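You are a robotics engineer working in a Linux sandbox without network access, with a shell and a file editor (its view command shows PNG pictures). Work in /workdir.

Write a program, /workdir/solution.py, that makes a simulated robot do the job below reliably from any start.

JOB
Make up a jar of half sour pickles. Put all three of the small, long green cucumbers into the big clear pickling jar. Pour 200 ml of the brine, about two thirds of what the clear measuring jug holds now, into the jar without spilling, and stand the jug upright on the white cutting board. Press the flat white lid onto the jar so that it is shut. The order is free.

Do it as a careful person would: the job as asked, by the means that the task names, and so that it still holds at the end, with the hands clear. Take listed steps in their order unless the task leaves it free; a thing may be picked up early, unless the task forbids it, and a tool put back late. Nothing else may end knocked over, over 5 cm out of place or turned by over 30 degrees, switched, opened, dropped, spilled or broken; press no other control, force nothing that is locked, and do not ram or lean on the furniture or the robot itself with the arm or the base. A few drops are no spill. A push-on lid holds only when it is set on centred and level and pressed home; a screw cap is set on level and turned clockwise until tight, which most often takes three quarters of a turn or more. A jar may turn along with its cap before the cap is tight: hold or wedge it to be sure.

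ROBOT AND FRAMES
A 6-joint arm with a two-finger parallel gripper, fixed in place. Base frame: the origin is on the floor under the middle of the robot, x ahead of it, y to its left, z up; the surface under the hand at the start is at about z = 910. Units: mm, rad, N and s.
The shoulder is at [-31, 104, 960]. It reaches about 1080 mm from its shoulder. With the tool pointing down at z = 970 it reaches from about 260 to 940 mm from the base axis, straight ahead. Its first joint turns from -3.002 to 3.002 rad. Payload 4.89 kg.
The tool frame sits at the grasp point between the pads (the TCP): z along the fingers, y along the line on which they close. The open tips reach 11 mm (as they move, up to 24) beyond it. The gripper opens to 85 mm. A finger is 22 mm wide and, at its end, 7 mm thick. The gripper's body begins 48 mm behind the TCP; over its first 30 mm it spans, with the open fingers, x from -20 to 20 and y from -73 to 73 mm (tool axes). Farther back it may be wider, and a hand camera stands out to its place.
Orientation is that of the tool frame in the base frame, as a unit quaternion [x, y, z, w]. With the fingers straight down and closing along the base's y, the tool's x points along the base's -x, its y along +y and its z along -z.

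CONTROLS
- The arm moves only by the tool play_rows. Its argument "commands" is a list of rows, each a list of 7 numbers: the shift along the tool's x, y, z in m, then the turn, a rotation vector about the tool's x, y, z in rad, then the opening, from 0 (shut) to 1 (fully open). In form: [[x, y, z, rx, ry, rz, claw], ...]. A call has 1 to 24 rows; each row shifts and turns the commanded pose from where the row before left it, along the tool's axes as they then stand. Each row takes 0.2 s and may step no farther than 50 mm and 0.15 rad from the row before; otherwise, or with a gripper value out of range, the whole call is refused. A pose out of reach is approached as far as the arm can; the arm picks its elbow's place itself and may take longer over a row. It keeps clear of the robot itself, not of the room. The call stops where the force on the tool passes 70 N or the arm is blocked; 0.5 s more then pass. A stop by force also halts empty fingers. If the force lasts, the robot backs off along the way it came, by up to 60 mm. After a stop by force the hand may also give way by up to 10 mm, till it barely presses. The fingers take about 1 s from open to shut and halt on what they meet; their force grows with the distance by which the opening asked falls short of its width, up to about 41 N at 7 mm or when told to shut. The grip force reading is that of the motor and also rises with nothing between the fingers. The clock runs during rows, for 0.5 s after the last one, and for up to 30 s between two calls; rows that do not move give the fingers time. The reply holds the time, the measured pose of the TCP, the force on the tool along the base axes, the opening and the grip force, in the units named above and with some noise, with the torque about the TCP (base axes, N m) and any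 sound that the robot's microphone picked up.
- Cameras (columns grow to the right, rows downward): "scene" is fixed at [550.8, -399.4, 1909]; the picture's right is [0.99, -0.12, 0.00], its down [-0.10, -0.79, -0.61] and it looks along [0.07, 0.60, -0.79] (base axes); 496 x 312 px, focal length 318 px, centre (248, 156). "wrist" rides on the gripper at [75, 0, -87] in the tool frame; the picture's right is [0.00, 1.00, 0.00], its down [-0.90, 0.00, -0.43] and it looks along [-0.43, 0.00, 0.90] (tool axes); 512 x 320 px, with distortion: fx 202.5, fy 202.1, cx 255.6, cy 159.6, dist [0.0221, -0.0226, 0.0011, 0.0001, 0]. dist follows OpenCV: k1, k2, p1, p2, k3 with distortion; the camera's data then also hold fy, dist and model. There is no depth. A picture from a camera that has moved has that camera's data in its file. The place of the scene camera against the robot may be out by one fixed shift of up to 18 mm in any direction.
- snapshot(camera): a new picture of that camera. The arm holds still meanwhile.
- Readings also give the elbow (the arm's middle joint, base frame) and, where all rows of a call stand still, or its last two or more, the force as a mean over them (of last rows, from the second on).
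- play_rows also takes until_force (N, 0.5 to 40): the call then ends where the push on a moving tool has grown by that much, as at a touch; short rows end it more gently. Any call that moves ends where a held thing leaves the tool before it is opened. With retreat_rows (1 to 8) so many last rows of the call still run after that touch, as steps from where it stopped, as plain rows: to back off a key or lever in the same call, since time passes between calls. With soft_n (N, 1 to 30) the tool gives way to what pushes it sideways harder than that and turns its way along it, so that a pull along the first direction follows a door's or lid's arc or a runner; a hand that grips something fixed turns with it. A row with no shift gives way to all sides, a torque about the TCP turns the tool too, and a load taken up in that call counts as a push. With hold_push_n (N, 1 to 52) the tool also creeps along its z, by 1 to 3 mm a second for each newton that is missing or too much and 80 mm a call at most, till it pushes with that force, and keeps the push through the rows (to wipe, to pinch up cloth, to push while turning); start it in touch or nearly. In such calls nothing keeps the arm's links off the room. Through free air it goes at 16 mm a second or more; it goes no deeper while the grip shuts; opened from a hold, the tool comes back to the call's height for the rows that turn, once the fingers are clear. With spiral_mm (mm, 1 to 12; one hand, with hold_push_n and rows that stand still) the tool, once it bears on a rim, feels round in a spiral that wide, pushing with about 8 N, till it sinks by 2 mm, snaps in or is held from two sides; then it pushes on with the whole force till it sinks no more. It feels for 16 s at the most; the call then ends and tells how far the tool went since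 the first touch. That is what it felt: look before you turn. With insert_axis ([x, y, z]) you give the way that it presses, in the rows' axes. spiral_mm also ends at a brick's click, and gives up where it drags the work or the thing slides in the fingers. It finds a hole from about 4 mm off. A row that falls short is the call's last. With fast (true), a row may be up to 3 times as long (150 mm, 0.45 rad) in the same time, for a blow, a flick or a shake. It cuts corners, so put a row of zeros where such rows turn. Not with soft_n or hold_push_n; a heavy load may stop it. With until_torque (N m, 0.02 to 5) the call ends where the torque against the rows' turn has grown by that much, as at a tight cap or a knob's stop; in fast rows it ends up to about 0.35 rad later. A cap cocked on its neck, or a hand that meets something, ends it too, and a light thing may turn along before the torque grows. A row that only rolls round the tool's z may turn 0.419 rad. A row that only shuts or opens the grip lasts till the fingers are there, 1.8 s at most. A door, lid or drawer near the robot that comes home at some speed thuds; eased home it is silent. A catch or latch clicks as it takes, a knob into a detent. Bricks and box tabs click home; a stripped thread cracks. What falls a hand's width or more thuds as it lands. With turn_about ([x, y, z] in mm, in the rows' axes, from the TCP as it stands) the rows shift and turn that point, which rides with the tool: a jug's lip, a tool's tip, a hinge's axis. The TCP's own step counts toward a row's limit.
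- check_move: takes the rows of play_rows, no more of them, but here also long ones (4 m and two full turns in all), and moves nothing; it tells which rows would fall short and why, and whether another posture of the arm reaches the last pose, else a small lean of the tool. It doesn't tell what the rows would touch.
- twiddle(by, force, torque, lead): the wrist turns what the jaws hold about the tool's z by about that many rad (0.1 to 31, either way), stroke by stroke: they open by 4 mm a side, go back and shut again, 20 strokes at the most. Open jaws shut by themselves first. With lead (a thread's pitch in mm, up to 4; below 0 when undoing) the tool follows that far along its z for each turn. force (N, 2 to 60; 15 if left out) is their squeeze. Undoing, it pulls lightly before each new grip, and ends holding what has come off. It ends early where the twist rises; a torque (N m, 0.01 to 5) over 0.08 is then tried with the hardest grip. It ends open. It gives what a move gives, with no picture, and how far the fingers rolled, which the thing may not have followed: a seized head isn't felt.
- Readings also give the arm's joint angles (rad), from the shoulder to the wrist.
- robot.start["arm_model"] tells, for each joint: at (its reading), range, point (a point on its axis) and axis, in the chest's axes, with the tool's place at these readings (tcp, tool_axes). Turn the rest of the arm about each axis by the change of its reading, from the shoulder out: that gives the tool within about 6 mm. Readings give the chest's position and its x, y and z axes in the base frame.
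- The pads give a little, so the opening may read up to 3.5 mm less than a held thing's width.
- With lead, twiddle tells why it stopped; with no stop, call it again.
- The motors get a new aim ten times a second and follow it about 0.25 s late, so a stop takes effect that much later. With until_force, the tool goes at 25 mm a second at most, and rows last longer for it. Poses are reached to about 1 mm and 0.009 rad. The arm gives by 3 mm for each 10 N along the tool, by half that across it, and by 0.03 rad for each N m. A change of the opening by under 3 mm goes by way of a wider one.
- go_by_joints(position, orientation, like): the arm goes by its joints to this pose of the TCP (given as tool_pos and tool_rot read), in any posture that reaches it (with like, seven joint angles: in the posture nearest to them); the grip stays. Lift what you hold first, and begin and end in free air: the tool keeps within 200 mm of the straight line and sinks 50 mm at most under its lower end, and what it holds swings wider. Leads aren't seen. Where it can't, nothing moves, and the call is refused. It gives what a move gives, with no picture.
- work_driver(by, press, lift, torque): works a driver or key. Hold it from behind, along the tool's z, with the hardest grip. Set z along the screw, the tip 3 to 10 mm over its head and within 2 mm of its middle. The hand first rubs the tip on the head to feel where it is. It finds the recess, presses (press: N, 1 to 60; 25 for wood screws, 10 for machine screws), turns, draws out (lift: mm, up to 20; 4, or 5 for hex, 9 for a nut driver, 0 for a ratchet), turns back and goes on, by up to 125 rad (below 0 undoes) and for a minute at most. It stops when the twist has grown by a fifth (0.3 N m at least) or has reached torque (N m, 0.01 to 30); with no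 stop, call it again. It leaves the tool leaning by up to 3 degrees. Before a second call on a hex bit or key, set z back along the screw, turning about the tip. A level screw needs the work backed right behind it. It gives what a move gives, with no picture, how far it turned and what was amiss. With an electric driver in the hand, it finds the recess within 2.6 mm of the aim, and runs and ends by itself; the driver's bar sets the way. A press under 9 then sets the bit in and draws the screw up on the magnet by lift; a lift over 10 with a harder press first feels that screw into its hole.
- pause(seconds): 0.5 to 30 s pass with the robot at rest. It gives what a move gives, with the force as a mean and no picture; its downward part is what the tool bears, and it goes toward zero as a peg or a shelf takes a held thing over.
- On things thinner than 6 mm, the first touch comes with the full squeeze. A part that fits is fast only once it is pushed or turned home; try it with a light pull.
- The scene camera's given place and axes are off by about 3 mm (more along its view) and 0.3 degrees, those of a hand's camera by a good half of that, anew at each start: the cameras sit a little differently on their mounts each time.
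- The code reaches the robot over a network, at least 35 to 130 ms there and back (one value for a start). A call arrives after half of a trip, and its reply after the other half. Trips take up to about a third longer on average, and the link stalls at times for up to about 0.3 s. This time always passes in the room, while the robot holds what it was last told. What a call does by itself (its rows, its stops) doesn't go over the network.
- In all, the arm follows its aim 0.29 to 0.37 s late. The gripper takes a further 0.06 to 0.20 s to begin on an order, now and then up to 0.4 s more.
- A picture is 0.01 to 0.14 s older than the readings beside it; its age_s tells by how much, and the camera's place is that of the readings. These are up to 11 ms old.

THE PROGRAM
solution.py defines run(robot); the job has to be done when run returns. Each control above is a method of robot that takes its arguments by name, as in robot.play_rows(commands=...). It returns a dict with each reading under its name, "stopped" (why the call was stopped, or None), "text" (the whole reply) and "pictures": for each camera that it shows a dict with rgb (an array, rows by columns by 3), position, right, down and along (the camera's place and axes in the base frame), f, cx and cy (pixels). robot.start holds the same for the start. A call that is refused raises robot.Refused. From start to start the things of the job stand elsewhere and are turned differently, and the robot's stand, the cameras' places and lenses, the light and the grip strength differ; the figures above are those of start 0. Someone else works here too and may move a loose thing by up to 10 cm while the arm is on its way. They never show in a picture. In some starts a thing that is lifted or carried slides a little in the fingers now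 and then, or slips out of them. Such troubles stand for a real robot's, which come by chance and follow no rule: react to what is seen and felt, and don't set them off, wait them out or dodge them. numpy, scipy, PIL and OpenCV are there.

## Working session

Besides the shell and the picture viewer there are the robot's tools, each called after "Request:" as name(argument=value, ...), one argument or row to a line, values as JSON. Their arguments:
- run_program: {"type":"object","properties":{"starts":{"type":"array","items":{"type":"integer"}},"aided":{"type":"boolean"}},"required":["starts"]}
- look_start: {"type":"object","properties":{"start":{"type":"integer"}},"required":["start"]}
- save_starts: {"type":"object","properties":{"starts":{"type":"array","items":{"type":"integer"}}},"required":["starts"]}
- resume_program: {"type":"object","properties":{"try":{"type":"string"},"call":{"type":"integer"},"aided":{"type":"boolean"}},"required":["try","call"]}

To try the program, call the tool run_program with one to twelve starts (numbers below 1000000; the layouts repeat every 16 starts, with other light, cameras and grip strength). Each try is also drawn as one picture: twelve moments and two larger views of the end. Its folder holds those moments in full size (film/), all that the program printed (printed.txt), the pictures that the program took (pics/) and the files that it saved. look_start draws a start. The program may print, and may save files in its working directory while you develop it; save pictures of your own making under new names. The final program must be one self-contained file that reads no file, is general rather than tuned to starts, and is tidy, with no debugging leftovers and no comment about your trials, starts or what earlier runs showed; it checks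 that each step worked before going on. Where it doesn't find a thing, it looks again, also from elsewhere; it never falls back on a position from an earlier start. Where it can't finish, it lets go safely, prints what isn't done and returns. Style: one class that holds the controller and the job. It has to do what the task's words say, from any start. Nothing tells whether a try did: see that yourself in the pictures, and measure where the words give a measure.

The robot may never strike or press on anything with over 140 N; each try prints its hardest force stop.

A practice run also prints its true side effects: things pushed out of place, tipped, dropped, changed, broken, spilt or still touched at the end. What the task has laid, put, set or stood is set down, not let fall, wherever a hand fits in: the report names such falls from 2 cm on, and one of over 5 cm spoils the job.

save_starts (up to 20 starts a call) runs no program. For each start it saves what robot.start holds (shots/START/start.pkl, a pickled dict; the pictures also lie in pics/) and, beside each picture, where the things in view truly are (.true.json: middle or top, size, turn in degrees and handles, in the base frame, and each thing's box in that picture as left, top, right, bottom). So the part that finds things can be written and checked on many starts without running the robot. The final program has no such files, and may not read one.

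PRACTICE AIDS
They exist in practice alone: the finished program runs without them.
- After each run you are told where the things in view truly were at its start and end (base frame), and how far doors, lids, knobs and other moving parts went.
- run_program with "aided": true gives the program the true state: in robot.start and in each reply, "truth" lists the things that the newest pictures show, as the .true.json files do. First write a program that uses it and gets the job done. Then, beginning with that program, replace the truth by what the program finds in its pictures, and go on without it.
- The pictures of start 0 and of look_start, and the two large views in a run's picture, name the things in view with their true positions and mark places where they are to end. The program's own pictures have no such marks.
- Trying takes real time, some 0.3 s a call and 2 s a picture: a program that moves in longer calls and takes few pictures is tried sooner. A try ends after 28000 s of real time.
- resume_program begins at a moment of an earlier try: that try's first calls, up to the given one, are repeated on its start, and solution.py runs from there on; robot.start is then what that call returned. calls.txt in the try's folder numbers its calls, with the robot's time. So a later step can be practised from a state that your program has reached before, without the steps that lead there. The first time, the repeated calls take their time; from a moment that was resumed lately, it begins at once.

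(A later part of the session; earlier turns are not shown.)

View /workdir/v/m0.png

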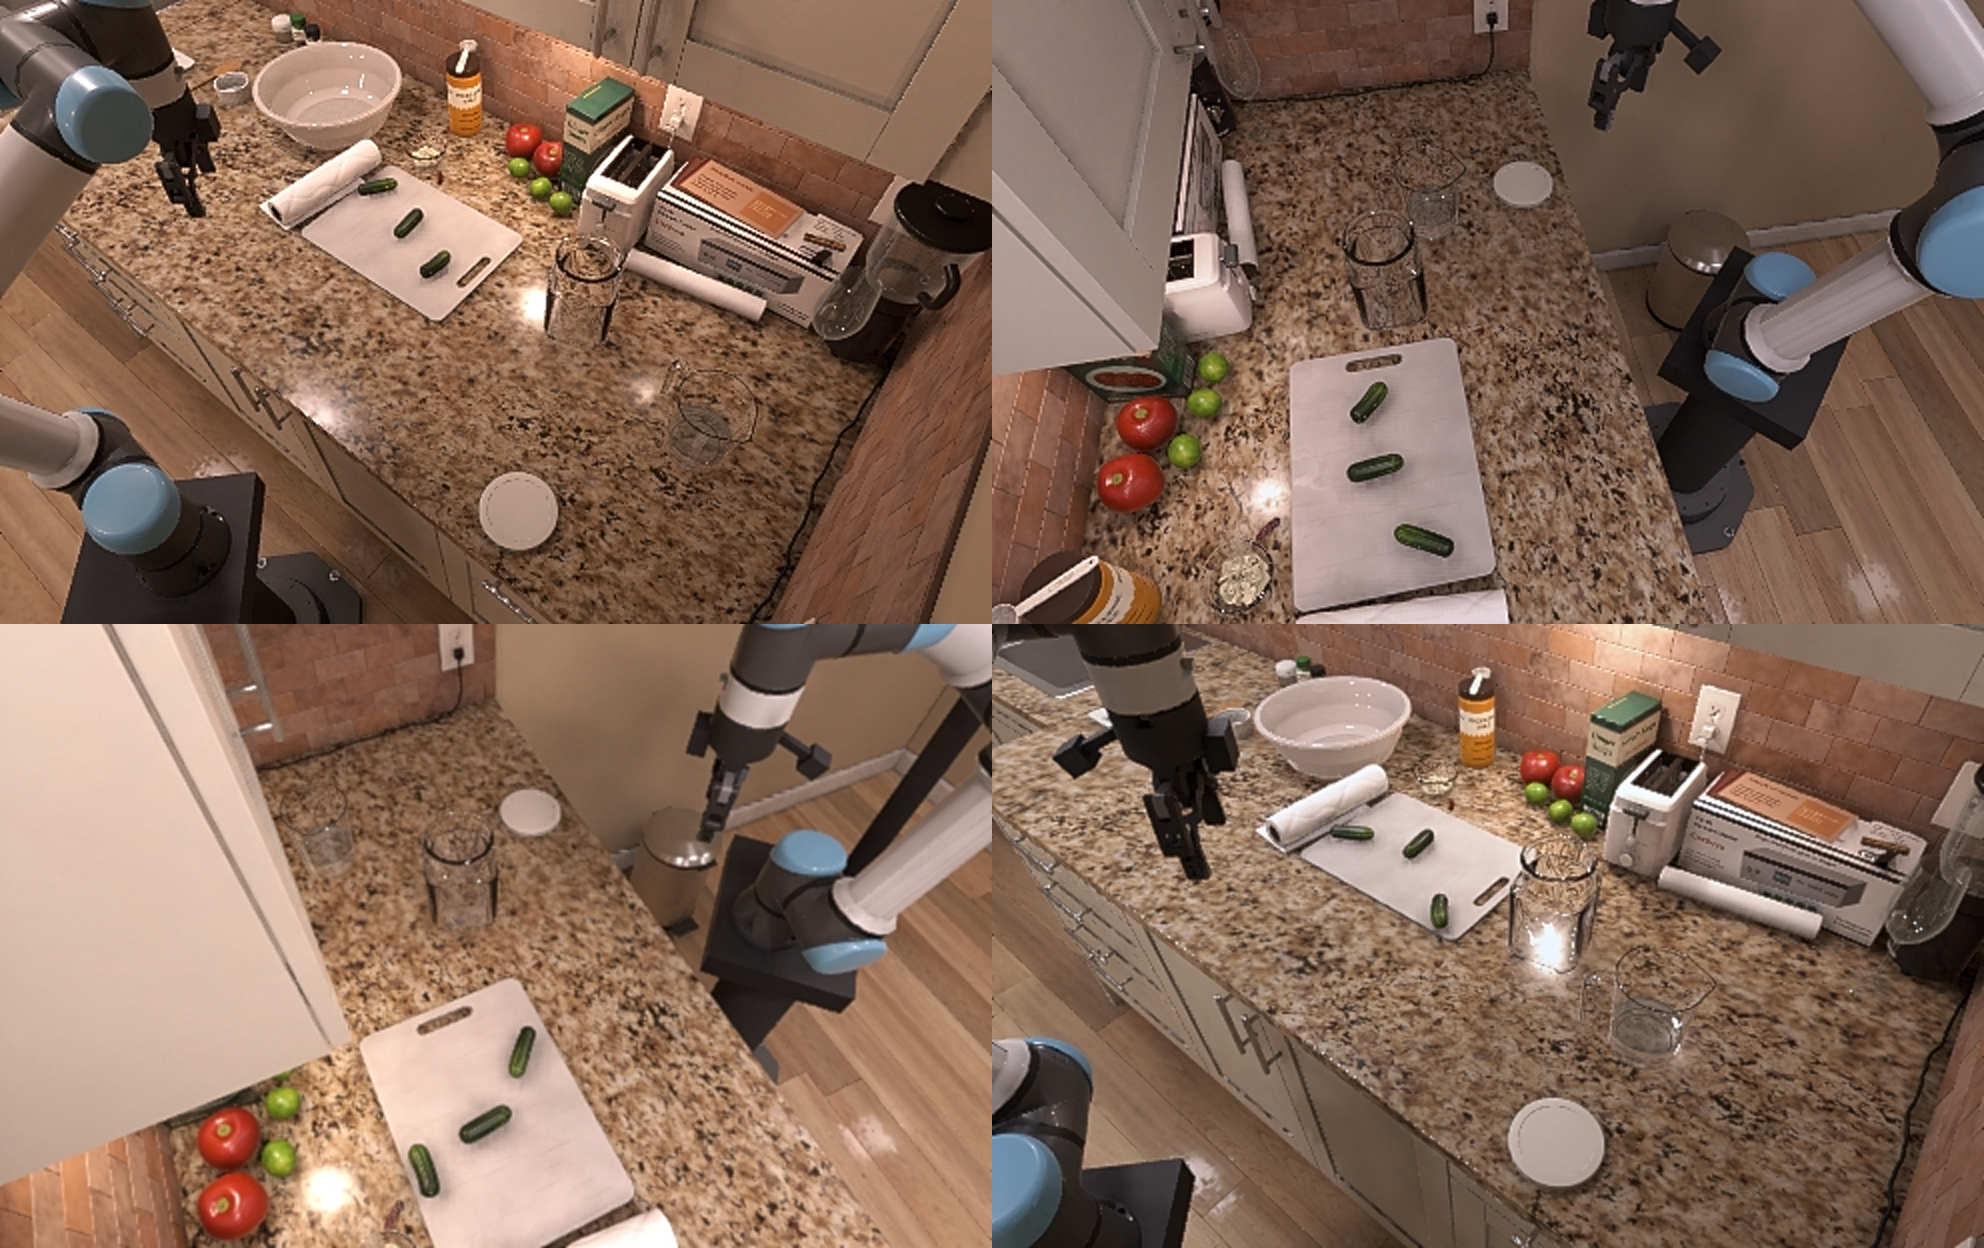

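View /workdir/v/m1.png

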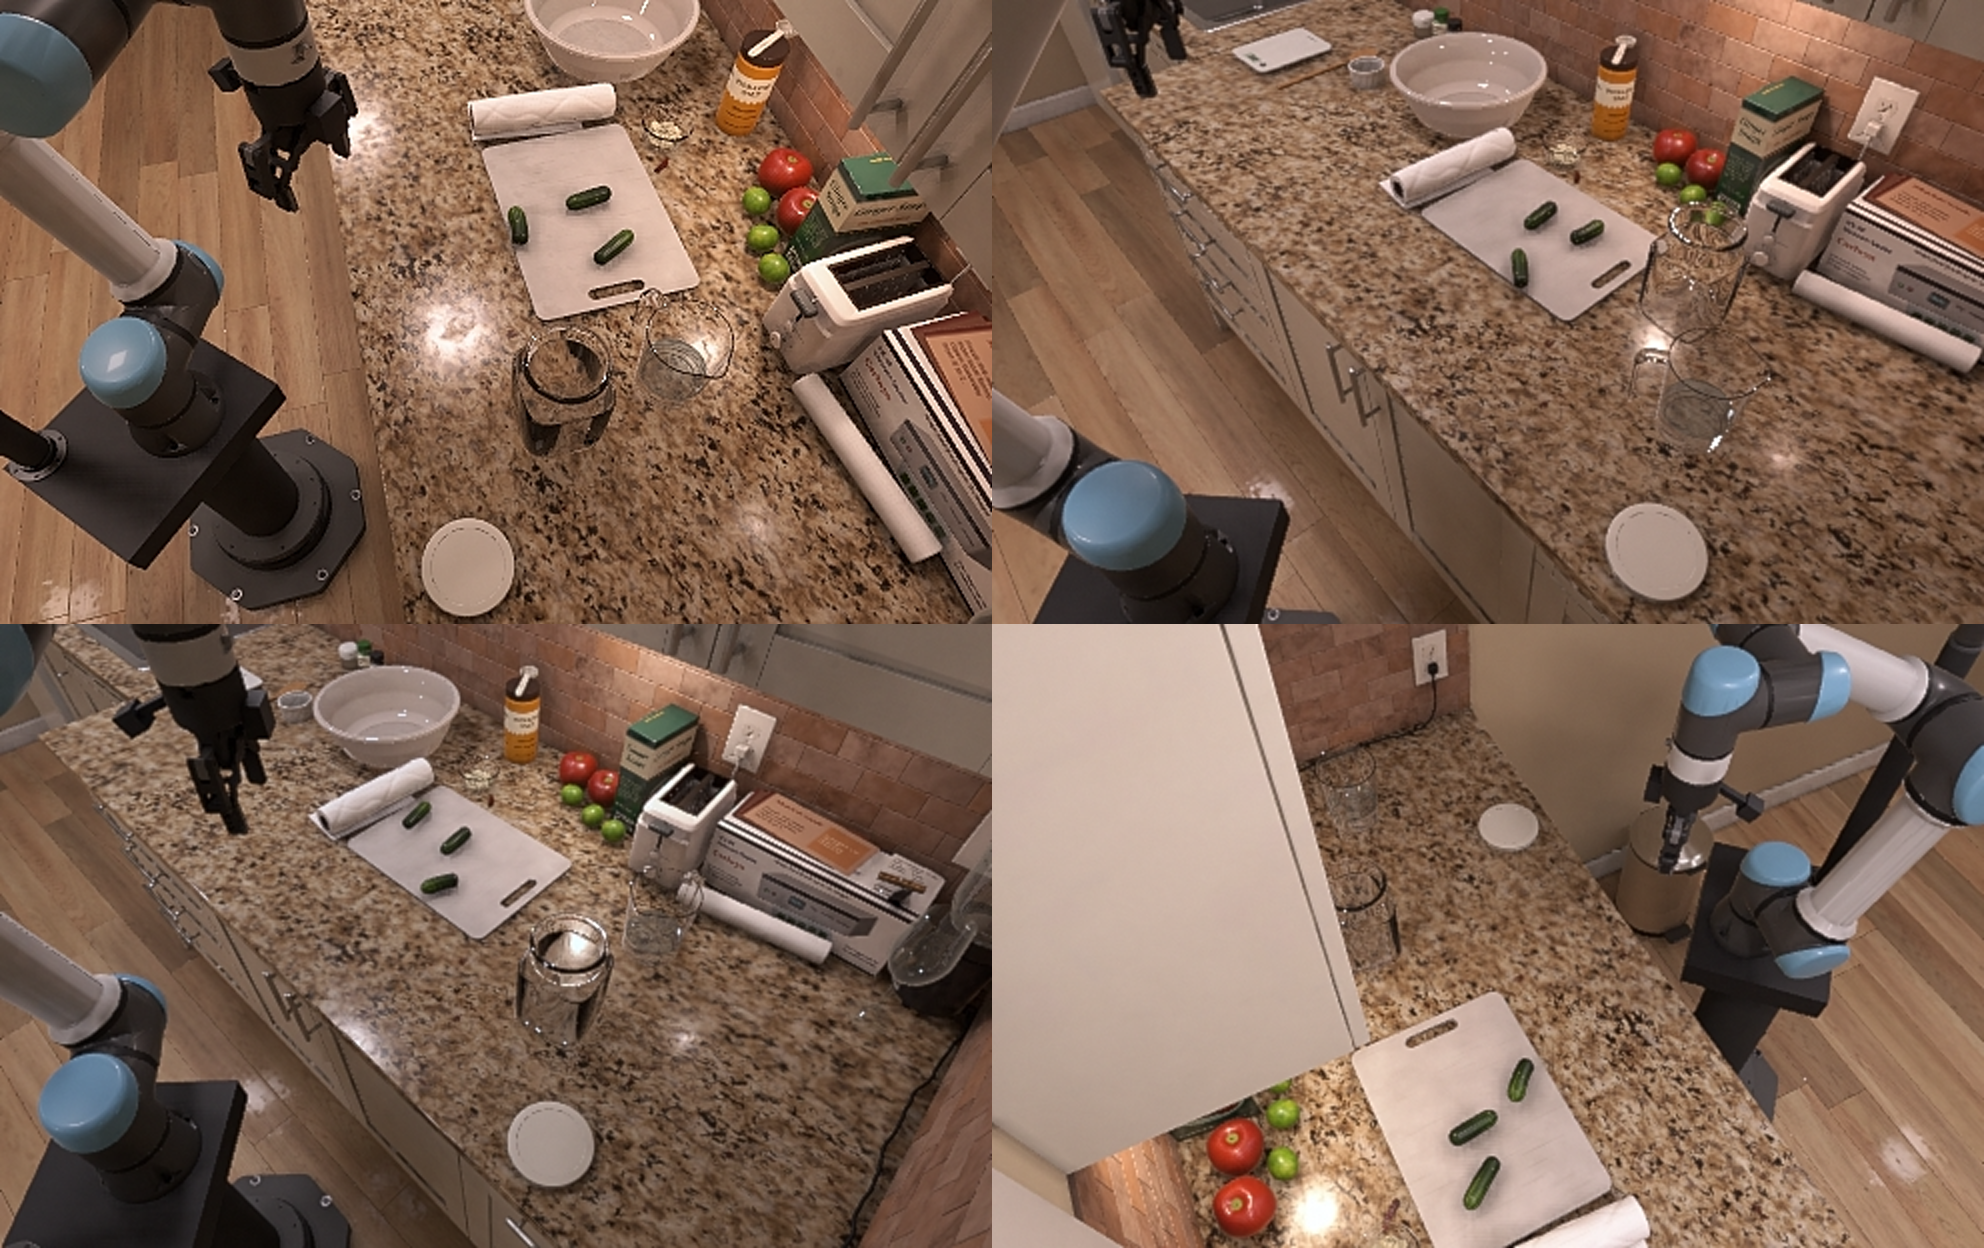

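View /workdir/v/m2.png

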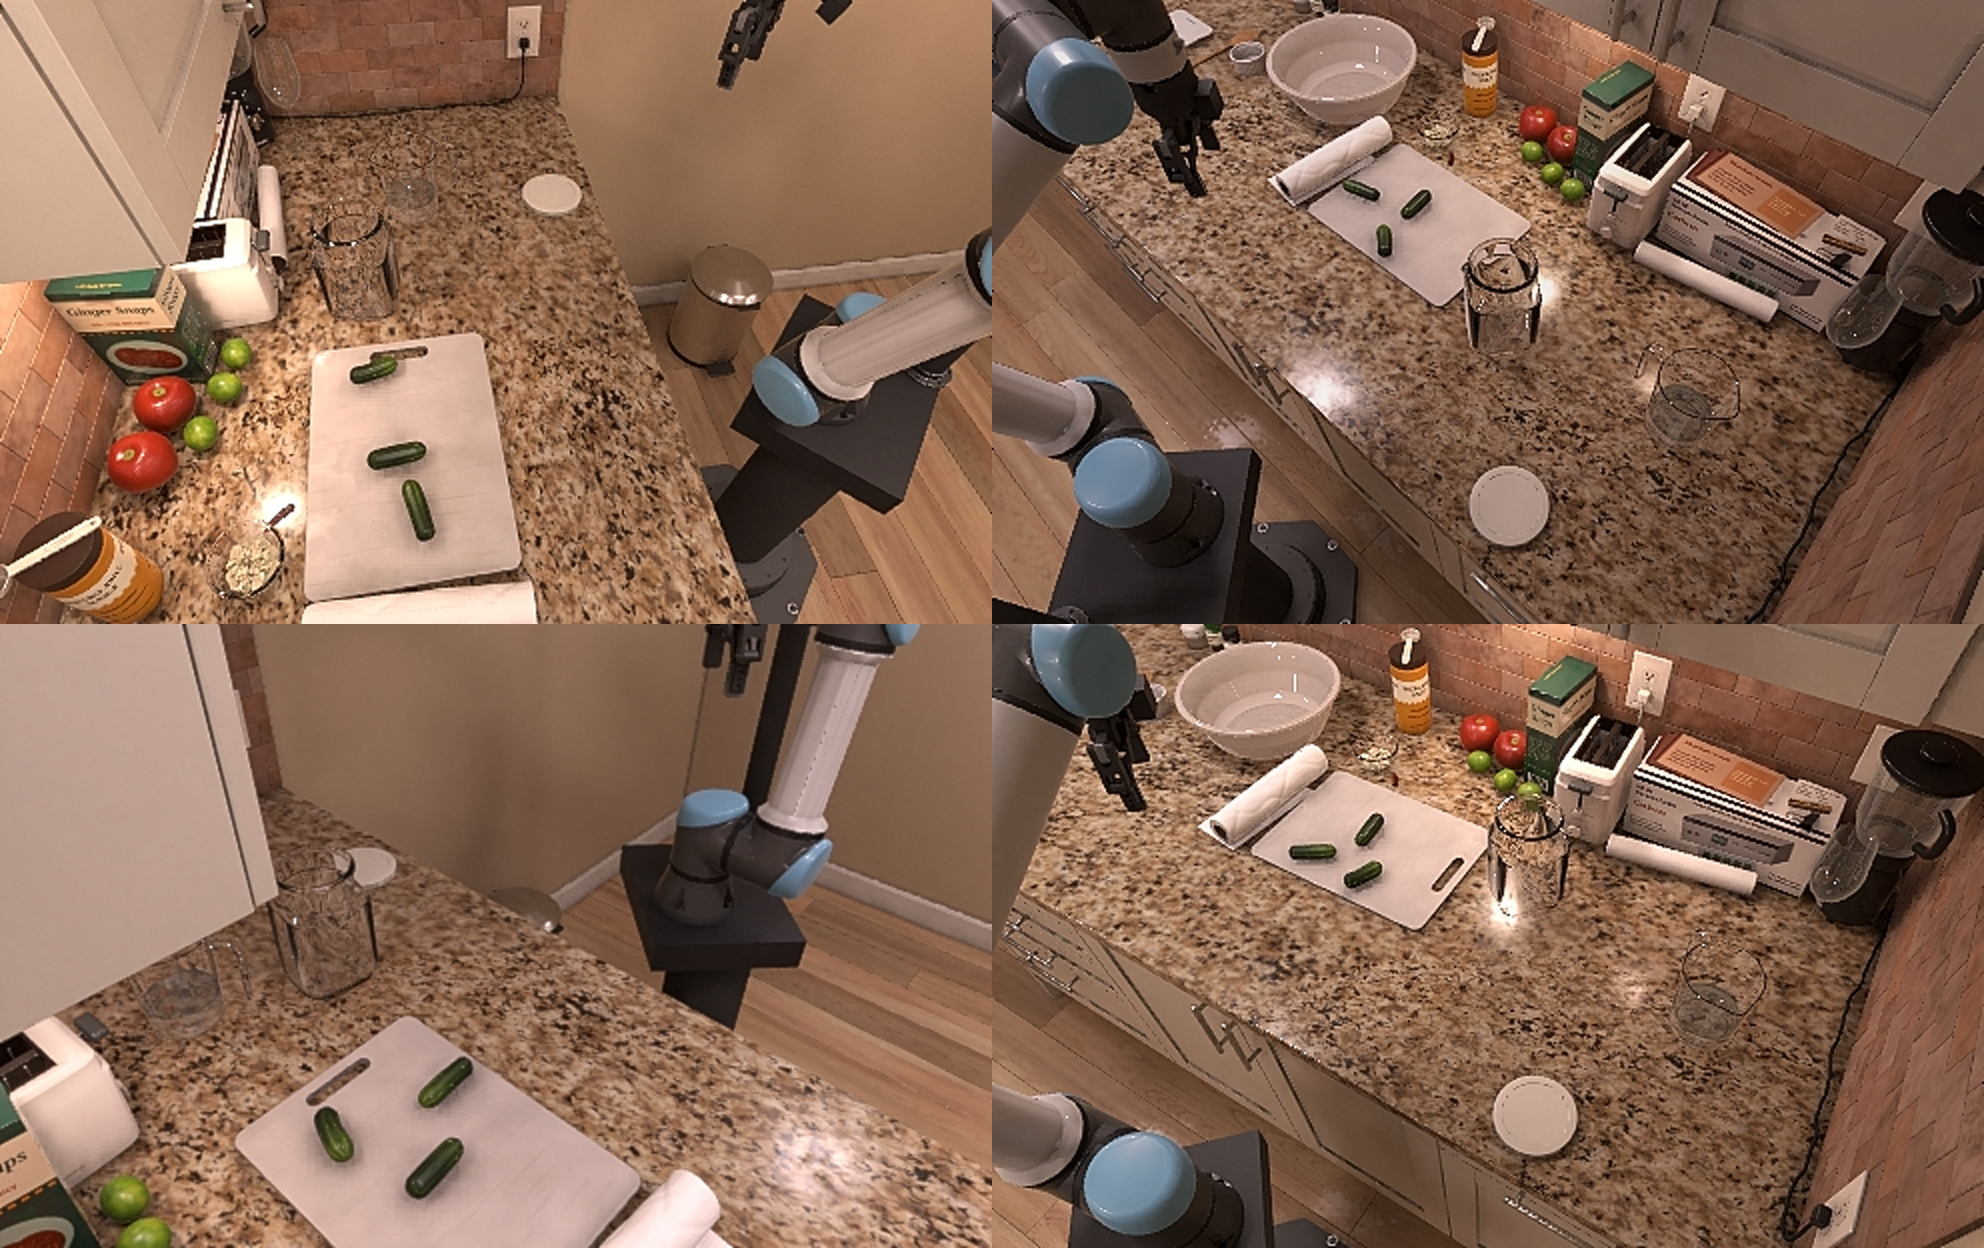

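View /workdir/v/m3.png

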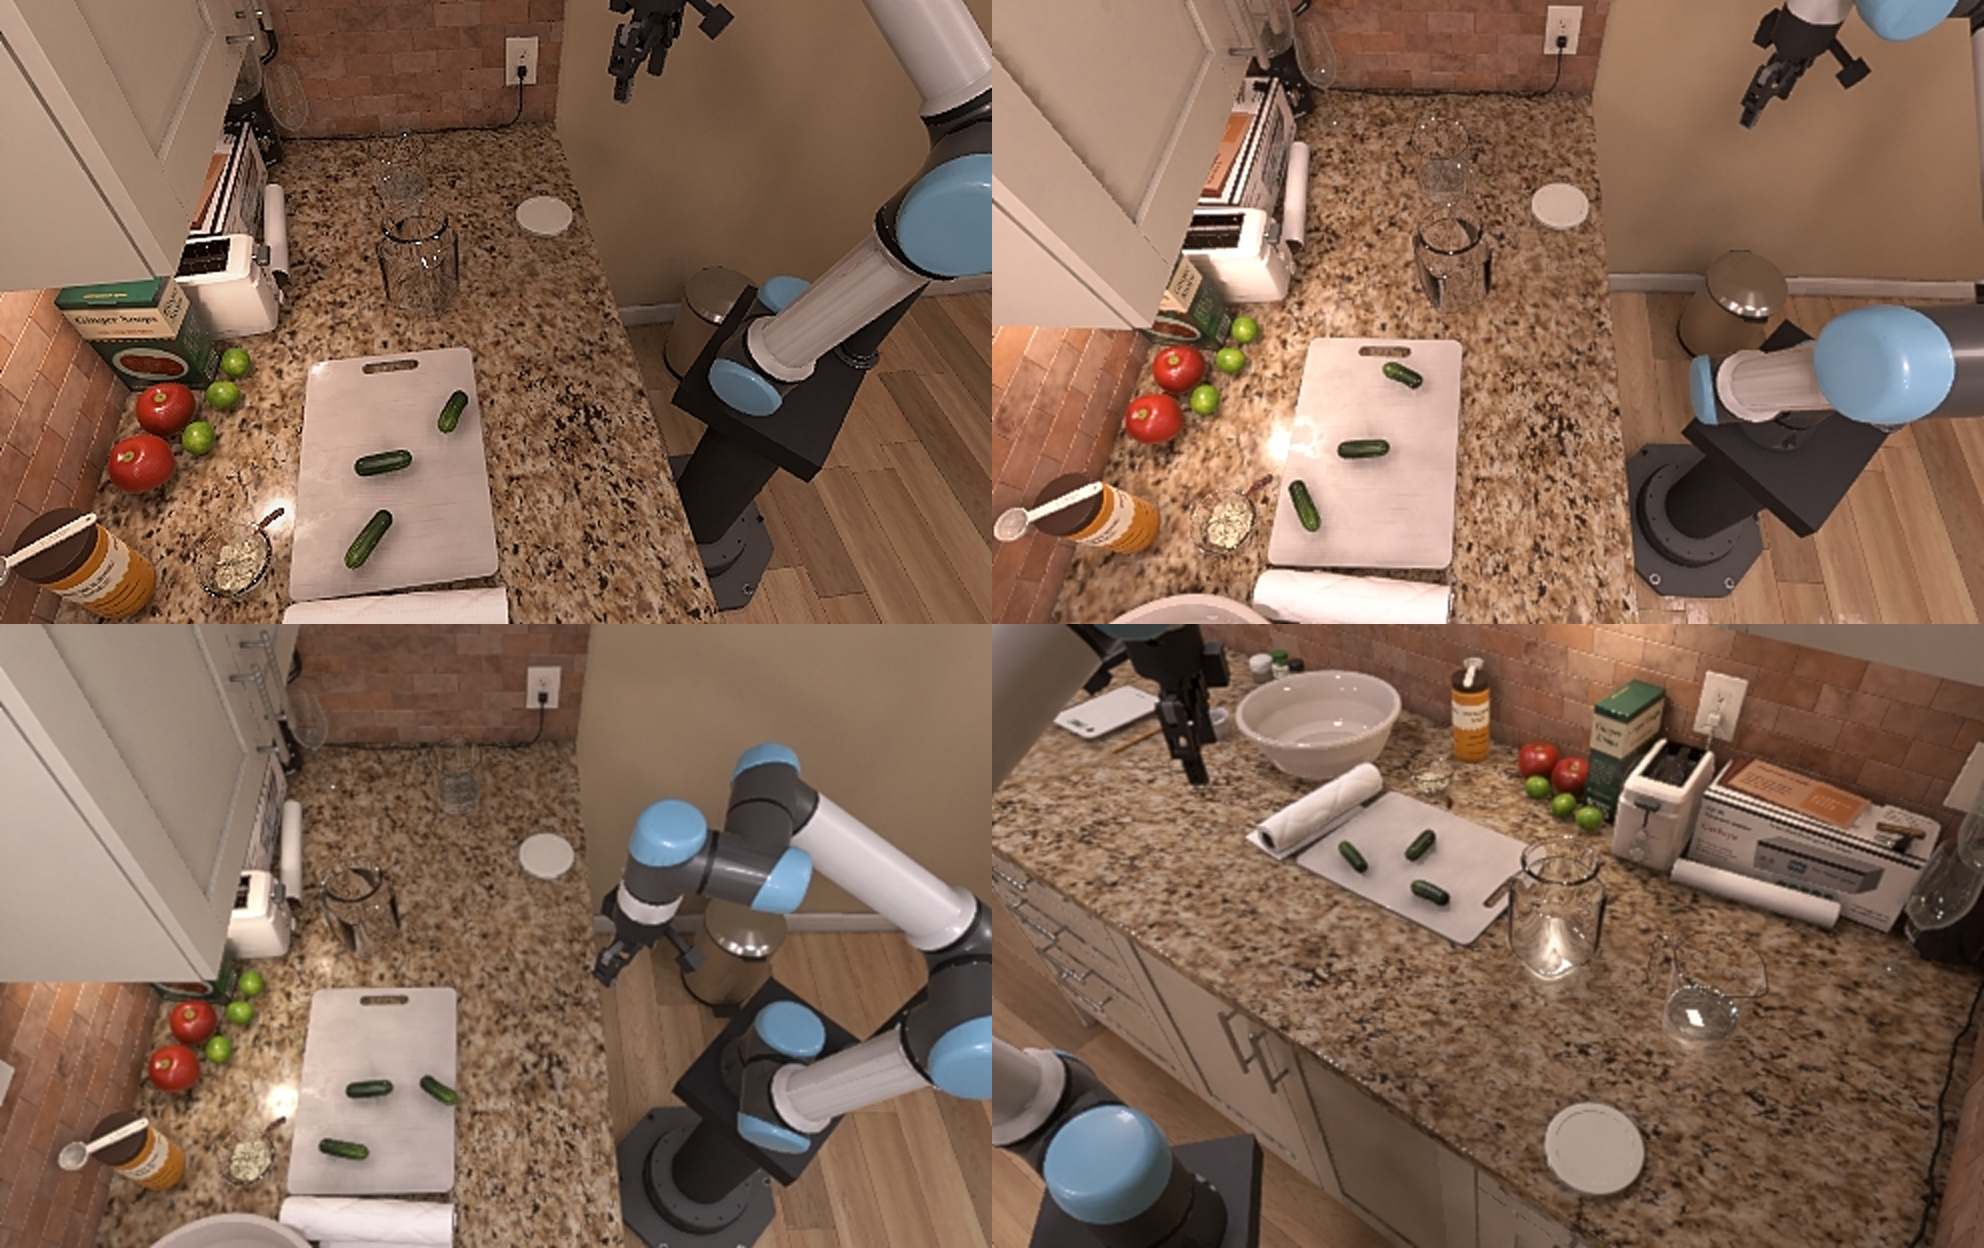

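```bash
cd /workdir; python3 -c "
import json,pickle
for i in range(16):
    d=pickle.load(open(f'shots/{i}/start.pkl','rb'))
    s=d['pictures']['scene'];w=d['pictures']['wrist']
    print(i,d['tool_pos'],d['tool_rot'],d['chest position'],s['position'],s['along'],s['f'],w['f'],w['position'])
    t=json.load(open(f'shots/{i}/pics/000_scene.true.json'))['things']
    for x in sorted(t,key=lambda x:x['name']):
        print('    ',x['name'][-8:],x.get('centre',x.get('top')),x['size'],x['yaw'],x.get('handles',''))
"
```

```text
0 [219.9, 319.6, 1310.9] [0.0, 1.0, 0.0, 0.0] [0.1, 0.1, 960.0] [ 550.8 -399.4 1909. ] [ 0.0734  0.6036 -0.7939] 318.0 202.5 [ 145.6  319.1 1398. ]
     ng board [466.0, 593.0, 920.0] [340.0, 260.0] -45.0 
     ring jug [929.0, 50.0, 982.0] [173.0, 120.0, 145.0] 109.0 [[903.0, 126.0, 990.0]]
     cucumber [475.0, 602.0, 935.0] [88.0, 31.0, 30.0] -129.0 
     cucumber [410.0, 728.0, 934.0] [91.0, 29.0, 28.0] 11.0 
     cucumber [526.0, 477.0, 934.0] [80.0, 32.0, 30.0] 40.0 
     ling jar [791.0, 315.0, 1005.0] [125.0, 125.0, 190.0] 65.0 
1 [351.4, 164.3, 1349.1] [0.0, 1.0, 0.0, 0.0] [0.1, 0.1, 960.0] [ 126.2  792.1 1878.1] [ 0.3048 -0.434  -0.8478] 309.7 202.5 [ 276.9  164.2 1436.2]
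     ng board [430.0, 629.0, 920.0] [340.0, 260.0] -45.0 
     ring jug [696.0, 185.0, 982.0] [173.0, 120.0, 145.0] 34.0 [[763.0, 231.0, 990.0]]
     cucumber [439.0, 637.0, 935.0] [88.0, 31.0, 30.0] -129.0 
     cucumber [312.0, 679.0, 934.0] [91.0, 29.0, 28.0] 18.0 
     cucumber [519.0, 558.0, 934.0] [80.0, 32.0, 30.0] -90.0 
     ling jar [626.0, 373.0, 1005.0] [125.0, 125.0, 190.0] 48.0 
2 [269.7, 279.0, 1310.9] [0.0, 1.0, 0.0, 0.0] [-0.1, 0.1, 960.0] [ 319.5  915.7 1894.7] [ 0.1951 -0.5169 -0.8335] 321.6 202.5 [ 194.7  279.4 1398. ]
     ng board [430.0, 629.0, 920.0] [340.0, 260.0] -45.0 
     ring jug [924.0, 232.0, 982.0] [173.0, 120.0, 145.0] -66.0 [[957.0, 159.0, 990.0]]
     cucumber [439.0, 637.0, 935.0] [88.0, 31.0, 30.0] -129.0 
     cucumber [427.0, 509.0, 934.0] [91.0, 29.0, 28.0] 93.0 
     cucumber [499.0, 730.0, 934.0] [80.0, 32.0, 30.0] -47.0 
     ling jar [630.0, 258.0, 1005.0] [125.0, 125.0, 190.0] 117.0 
3 [337.1, 191.9, 1310.9] [0.0, 1.0, 0.0, 0.0] [-0.0, -0.2, 960.0] [ 546.  -357.7 1706.7] [ 0.0877  0.7028 -0.706 ] 322.5 202.5 [ 261.6  192.4 1398.2]
     ng board [536.0, 664.0, 920.0] [340.0, 260.0] -45.0 
     ring jug [839.0, 177.0, 982.0] [173.0, 120.0, 145.0] 165.0 [[762.0, 199.0, 990.0]]
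     cucumber [546.0, 672.0, 935.0] [88.0, 31.0, 30.0] -129.0 
     cucumber [415.0, 727.0, 934.0] [91.0, 29.0, 28.0] -15.0 
     cucumber [573.0, 472.0, 934.0] [80.0, 32.0, 30.0] -95.0 
     ling jar [756.0, 390.0, 1005.0] [125.0, 125.0, 190.0] 144.0 
4 [309.0, 234.5, 1310.9] [0.0, 1.0, 0.0, 0.0] [-0.1, -0.2, 960.2] [ 733.6  -97.2 1865. ] [-0.2689  0.4449 -0.8542] 335.6 202.5 [ 233.7  234.8 1398.1]
     ng board [466.0, 664.0, 920.0] [340.0, 260.0] -45.0 
     ring jug [729.0, 431.0, 982.0] [173.0, 120.0, 145.0] 149.0 [[660.0, 473.0, 990.0]]
     cucumber [475.0, 672.0, 935.0] [88.0, 31.0, 30.0] -129.0 
     cucumber [562.0, 599.0, 934.0] [91.0, 29.0, 28.0] 73.0 
     cucumber [398.0, 554.0, 934.0] [80.0, 32.0, 30.0] 128.0 
     ling jar [621.0, 280.0, 1005.0] [125.0, 125.0, 190.0] -135.0 
5 [78.0, 379.7, 1357.9] [0.0, 1.0, 0.0, 0.0] [-0.0, -0.0, 960.2] [ 504.3 -348.1 1726.1] [-0.0387  0.6904 -0.7224] 329.7 202.5 [   2.8  379.3 1445. ]
     ng board [536.0, 664.0, 920.0] [340.0, 260.0] -45.0 
     ring jug [753.0, 227.0, 982.0] [173.0, 120.0, 145.0] 168.0 [[674.0, 244.0, 990.0]]
     cucumber [546.0, 672.0, 935.0] [88.0, 31.0, 30.0] -129.0 
     cucumber [510.0, 524.0, 934.0] [91.0, 29.0, 28.0] 95.0 
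     cucumber [634.0, 628.0, 934.0] [80.0, 32.0, 30.0] 40.0 
     ling jar [786.0, 453.0, 1005.0] [125.0, 125.0, 190.0] -50.0 
6 [338.1, 190.1, 1355.8] [0.0, 1.0, 0.0, 0.0] [-0.1, 0.1, 960.1] [ 605.7 -366.8 1786.6] [ 0.016   0.6475 -0.7619] 300.9 202.5 [ 263.1  191.2 1443.2]
     ng board [537.0, 593.0, 920.0] [340.0, 260.0] -45.0 
     ring jug [920.0, 334.0, 982.0] [173.0, 120.0, 145.0] 39.0 [[983.0, 384.0, 990.0]]
     cucumber [546.0, 602.0, 935.0] [88.0, 31.0, 30.0] -129.0 
     cucumber [460.0, 692.0, 934.0] [91.0, 29.0, 28.0] 57.0 
     cucumber [516.0, 475.0, 934.0] [80.0, 32.0, 30.0] -159.0 
     ling jar [727.0, 185.0, 1005.0] [125.0, 125.0, 190.0] -126.0 
7 [259.8, 288.1, 1311.2] [0.001, 1.0, 0.002, 0.0] [-0.2, 0.0, 959.8] [ 265.4 1056.9 2160.9] [ 0.1779 -0.529  -0.8298] 395.2 202.5 [ 184.2  288.3 1398.1]
     ng board [430.0, 629.0, 920.0] [340.0, 260.0] -45.0 
     ring jug [901.0, 78.0, 982.0] [173.0, 120.0, 145.0] 106.0 [[880.0, 156.0, 990.0]]
     cucumber [439.0, 637.0, 935.0] [88.0, 31.0, 30.0] -129.0 
     cucumber [399.0, 717.0, 934.0] [91.0, 29.0, 28.0] 79.0 
     cucumber [393.0, 535.0, 934.0] [80.0, 32.0, 30.0] 88.0 
     ling jar [753.0, 356.0, 1005.0] [125.0, 125.0, 190.0] -52.0 
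8 [387.5, 19.3, 1338.1] [0.0, 1.0, 0.0, 0.0] [0.0, 0.1, 960.1] [ 191.2  827.7 1773. ] [ 0.3719 -0.5028 -0.7803] 302.2 202.5 [ 311.7   18.6 1425.3]
     ng board [536.0, 593.0, 920.0] [340.0, 260.0] -45.0 
     ring jug [897.0, 150.0, 982.0] [173.0, 120.0, 145.0] -120.0 [[857.0, 80.0, 990.0]]
     cucumber [546.0, 602.0, 935.0] [88.0, 31.0, 30.0] -129.0 
     cucumber [467.0, 644.0, 934.0] [91.0, 29.0, 28.0] -31.0 
     cucumber [677.0, 514.0, 934.0] [80.0, 32.0, 30.0] -121.0 
     ling jar [817.0, 394.0, 1005.0] [125.0, 125.0, 190.0] -145.0 
9 [228.3, 313.9, 1310.9] [0.0, 1.0, 0.0, 0.0] [0.1, -0.1, 959.9] [ 572.4 -357.7 1887.8] [ 0.0346  0.5769 -0.8161] 309.0 202.5 [ 153.2  312.8 1397.9]
     ng board [466.0, 593.0, 920.0] [340.0, 260.0] -45.0 
     ring jug [906.0, 94.0, 982.0] [173.0, 120.0, 145.0] 125.0 [[860.0, 160.0, 990.0]]
     cucumber [475.0, 602.0, 935.0] [88.0, 31.0, 30.0] -129.0 
     cucumber [356.0, 654.0, 934.0] [91.0, 29.0, 28.0] 150.0 
     cucumber [412.0, 503.0, 934.0] [80.0, 32.0, 30.0] 94.0 
     ling jar [633.0, 293.0, 1005.0] [125.0, 125.0, 190.0] 6.0 
10 [203.1, 330.5, 1369.0] [0.0, 1.0, 0.0, 0.0] [-0.1, 0.0, 960.1] [ 500.9 1165.2 1676.6] [-0.0326 -0.7788 -0.6265] 373.7 202.5 [ 128.   329.5 1456.1]
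     ng board [536.0, 664.0, 920.0] [340.0, 260.0] -45.0 
     ring jug [890.0, 390.0, 982.0] [173.0, 120.0, 145.0] -179.0 [[809.0, 389.0, 990.0]]
     cucumber [546.0, 672.0, 935.0] [88.0, 31.0, 30.0] -129.0 
     cucumber [536.0, 548.0, 934.0] [91.0, 29.0, 28.0] 49.0 
     cucumber [666.0, 623.0, 934.0] [80.0, 32.0, 30.0] 117.0 
     ling jar [714.0, 300.0, 1005.0] [125.0, 125.0, 190.0] 38.0 
11 [171.3, 348.0, 1348.6] [0.0, 1.0, 0.0, 0.0] [0.0, 0.1, 960.0] [ 403.9 -396.5 1900.2] [ 0.1518  0.5871 -0.7952] 347.4 202.5 [  95.5  347.9 1436.1]
     ng board [430.0, 629.0, 920.0] [340.0, 260.0] -45.0 
     ring jug [896.0, 93.0, 982.0] [173.0, 120.0, 145.0] 83.0 [[905.0, 172.0, 990.0]]
     cucumber [439.0, 637.0, 935.0] [88.0, 31.0, 30.0] -129.0 
     cucumber [325.0, 604.0, 934.0] [91.0, 29.0, 28.0] -13.0 
     cucumber [411.0, 521.0, 934.0] [80.0, 32.0, 30.0] 22.0 
     ling jar [698.0, 426.0, 1005.0] [125.0, 125.0, 190.0] -175.0 
12 [362.6, 137.9, 1371.8] [0.0, 1.0, 0.0, 0.0] [0.1, 0.1, 960.0] [  38.7  858.3 1789.7] [ 0.3978 -0.5091 -0.7632] 296.8 202.5 [ 287.1  137.8 1459. ]
     ng board [430.0, 629.0, 920.0] [340.0, 260.0] -45.0 
     ring jug [868.0, 151.0, 982.0] [173.0, 120.0, 145.0] 118.0 [[830.0, 222.0, 990.0]]
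     cucumber [439.0, 637.0, 935.0] [88.0, 31.0, 30.0] -129.0 
     cucumber [374.0, 732.0, 934.0] [91.0, 29.0, 28.0] 97.0 
     cucumber [415.0, 503.0, 934.0] [80.0, 32.0, 30.0] 105.0 
     ling jar [644.0, 323.0, 1005.0] [125.0, 125.0, 190.0] -163.0 
13 [377.6, -89.8, 1311.1] [0.0, 1.0, 0.0, 0.0] [-0.1, -0.1, 959.8] [ 146.   677.2 1899.1] [ 0.3681 -0.3458 -0.8631] 288.6 202.5 [ 301.7  -90.  1398. ]
     ng board [501.0, 629.0, 920.0] [340.0, 260.0] -45.0 
     ring jug [861.0, 140.0, 982.0] [173.0, 120.0, 145.0] 179.0 [[781.0, 142.0, 990.0]]
     cucumber [510.0, 637.0, 935.0] [88.0, 31.0, 30.0] -129.0 
     cucumber [501.0, 763.0, 934.0] [91.0, 29.0, 28.0] 168.0 
     cucumber [572.0, 503.0, 934.0] [80.0, 32.0, 30.0] 20.0 
     ling jar [661.0, 298.0, 1005.0] [125.0, 125.0, 190.0] 164.0 
14 [281.9, 266.9, 1310.8] [0.0, 1.0, 0.0, 0.0] [-0.1, -0.0, 960.0] [  66.6  766.5 2188.8] [ 0.3746 -0.381  -0.8453] 353.5 202.5 [ 207.2  266.9 1398.2]
     ng board [536.0, 593.0, 920.0] [340.0, 260.0] -45.0 
     ring jug [974.0, -34.0, 982.0] [173.0, 120.0, 145.0] -48.0 [[1028.0, -93.0, 990.0]]
     cucumber [546.0, 602.0, 935.0] [88.0, 31.0, 30.0] -129.0 
     cucumber [492.0, 704.0, 934.0] [91.0, 29.0, 28.0] -146.0 
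     cucumber [453.0, 514.0, 934.0] [80.0, 32.0, 30.0] -170.0 
     ling jar [830.0, 375.0, 1005.0] [125.0, 125.0, 190.0] 91.0 
15 [215.0, 323.1, 1311.0] [0.0, 1.0, 0.0, 0.0] [0.1, 0.1, 960.1] [ 419.7 -435.4 1719.4] [ 0.13    0.6945 -0.7077] 338.4 202.5 [ 140.5  322.5 1398. ]
     ng board [466.0, 593.0, 920.0] [340.0, 260.0] -45.0 
     ring jug [821.0, 128.0, 982.0] [173.0, 120.0, 145.0] 121.0 [[780.0, 197.0, 990.0]]
     cucumber [475.0, 602.0, 935.0] [88.0, 31.0, 30.0] -129.0 
     cucumber [348.0, 593.0, 934.0] [91.0, 29.0, 28.0] 114.0 
     cucumber [477.0, 464.0, 934.0] [80.0, 32.0, 30.0] 135.0 
     ling jar [659.0, 314.0, 1005.0] [125.0, 125.0, 190.0] -157.0 
```

```bash
cd /workdir; cat > geo.py <<'EOF'
import numpy as np, cv2, json, pickle
S=np.sqrt(.5)
U=np.array([S,-S,0]); V=np.array([S,S,0]); Z=np.array([0,0,1.])
def load(png):
    c=json.load(open(png[:-4]+'.json')); c={k:(np.array(v) if isinstance(v,list) else v) for k,v in c.items()}
    c['rgb']=cv2.imread(png)[:,:,::-1].copy(); return c
def project(c,P):
    P=np.asarray(P,float); d=P-c['position']
    z=d@c['along']; x=d@c['right']/z; y=d@c['down']/z
    if 'dist' in c:
        k1,k2,p1,p2,k3=c['dist']; r=x*x+y*y; s=1+k1*r+k2*r*r+k3*r**3
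        x,y=x*s+2*p1*x*y+p2*(r+2*x*x), y*s+p1*(r+2*y*y)+2*p2*x*y
    return np.stack([c['cx']+c['f']*x,c['cy']+c.get('fy',c['f'])*y],-1)
def ray(c,px):
    px=np.asarray(px,float); x=(px[...,0]-c['cx'])/c['f']; y=(px[...,1]-c['cy'])/c.get('fy',c['f'])
    if 'dist' in c:
        k1,k2,p1,p2,k3=c['dist']; x0,y0=x,y
        for _ in range(8):
            r=x*x+y*y; s=1+k1*r+k2*r*r+k3*r**3
            x,y=(x0-2*p1*x*y-p2*(r+2*x*x))/s,(y0-p1*(r+2*y*y)-2*p2*x*y)/s
    return x[...,None]*c['right']+y[...,None]*c['down']+c['along']
def onplane(c,px,z):
    r=ray(c,px); return c['position']+r*((z-c['position'][2])/r[...,2])[...,None]
def ortho(c,z,u0,u1,v0,v1,res):
    u,v=np.meshgrid(np.arange(u0,u1,res),np.arange(v1,v0,-res))
    P=u[...,None]*U+v[...,None]*V+z*Z
    m=project(c,P).astype(np.float32)
    return cv2.remap(c['rgb'],m[...,0],m[...,1],cv2.INTER_CUBIC)
EOF
python3 -c "
from geo import *
ims=[]
for i in range(16):
    c=load(f'shots/{i}/pics/000_scene.png')
    t=json.load(open(f'shots/{i}/pics/000_scene.true.json'))['things']
    b=np.array([x for x in t if 'board' in x['name']][0]['top']); bu,bv=b@U,b@V
    o=ortho(c,915,bu-300,bu+1100,bv-450,bv+450,3)
    j=[x for x in t if 'jar' in x['name']][0];g=[x for x in t if 'jug' in x['name']][0]
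    print(i,'board',round(bu),round(bv),'jar',np.round([(j['centre']-b)@U,(j['centre']-b)@V]),'jug',np.round([(g['centre']-b)@U,(g['centre']-b)@V]),'handle dir (uv)',(g['yaw']+45+180)%360-180, 'dist',np.round(np.hypot(*(np.array(j['centre'])-g['centre'])[:2])))
    for x,col in((j,(0,255,0)),(g,(0,255,255))):
        p=x['centre']-b; cv2.circle(o,(int((p@U+300)/3),int((450-p@V)/3)),20,col,1)
    p=g['handles'][0]-b; cv2.circle(o,(int((p@U+300)/3),int((450-p@V)/3)),3,(255,0,0),-1)
    cv2.putText(o,str(i),(5,20),0,.7,(255,255,0),2)
    ims.append(o[:300,:466])
cv2.imwrite('v/o.png',np.vstack([np.hstack(ims[k*4:k*4+4]) for k in range(4)])[:,:,::-1])
"
```

```text
0 board -90 749 jar [426.  33.] jug [711. -57.] handle dir (uv) 154.0 dist 299.0
1 board -141 749 jar [320. -42.] jug [ 502. -126.] handle dir (uv) 79.0 dist 201.0
2 board -141 749 jar [ 404. -121.] jug [630.  69.] handle dir (uv) -21.0 dist 295.0
3 board -91 849 jar [349. -38.] jug [ 559. -130.] handle dir (uv) -150.0 dist 229.0
4 board -140 799 jar [ 381. -162.] jug [351.  21.] handle dir (uv) -166.0 dist 186.0
5 board -91 849 jar [326.  28.] jug [ 462. -156.] handle dir (uv) -147.0 dist 228.0
6 board -40 799 jar [ 423. -154.] jug [454.  88.] handle dir (uv) 84.0 dist 244.0
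7 board -141 749 jar [421.  35.] jug [723. -57.] handle dir (uv) 151.0 dist 315.0
8 board -40 798 jar [339.  58.] jug [569. -58.] handle dir (uv) -75.0 dist 257.0
9 board -90 749 jar [330. -94.] jug [664. -42.] handle dir (uv) 170.0 dist 338.0
10 board -91 849 jar [ 383. -132.] jug [444.  57.] handle dir (uv) -134.0 dist 198.0
11 board -141 749 jar [333.  46.] jug [709. -49.] handle dir (uv) 128.0 dist 387.0
12 board -141 749 jar [368. -65.] jug [648. -28.] handle dir (uv) 163.0 dist 282.0
13 board -91 799 jar [ 347. -121.] jug [600. -91.] handle dir (uv) -136.0 dist 255.0
14 board -40 798 jar [362.  54.] jug [ 753. -134.] handle dir (uv) -3.0 dist 434.0
15 board -90 749 jar [334. -61.] jug [580. -78.] handle dir (uv) 166.0 dist 247.0
```

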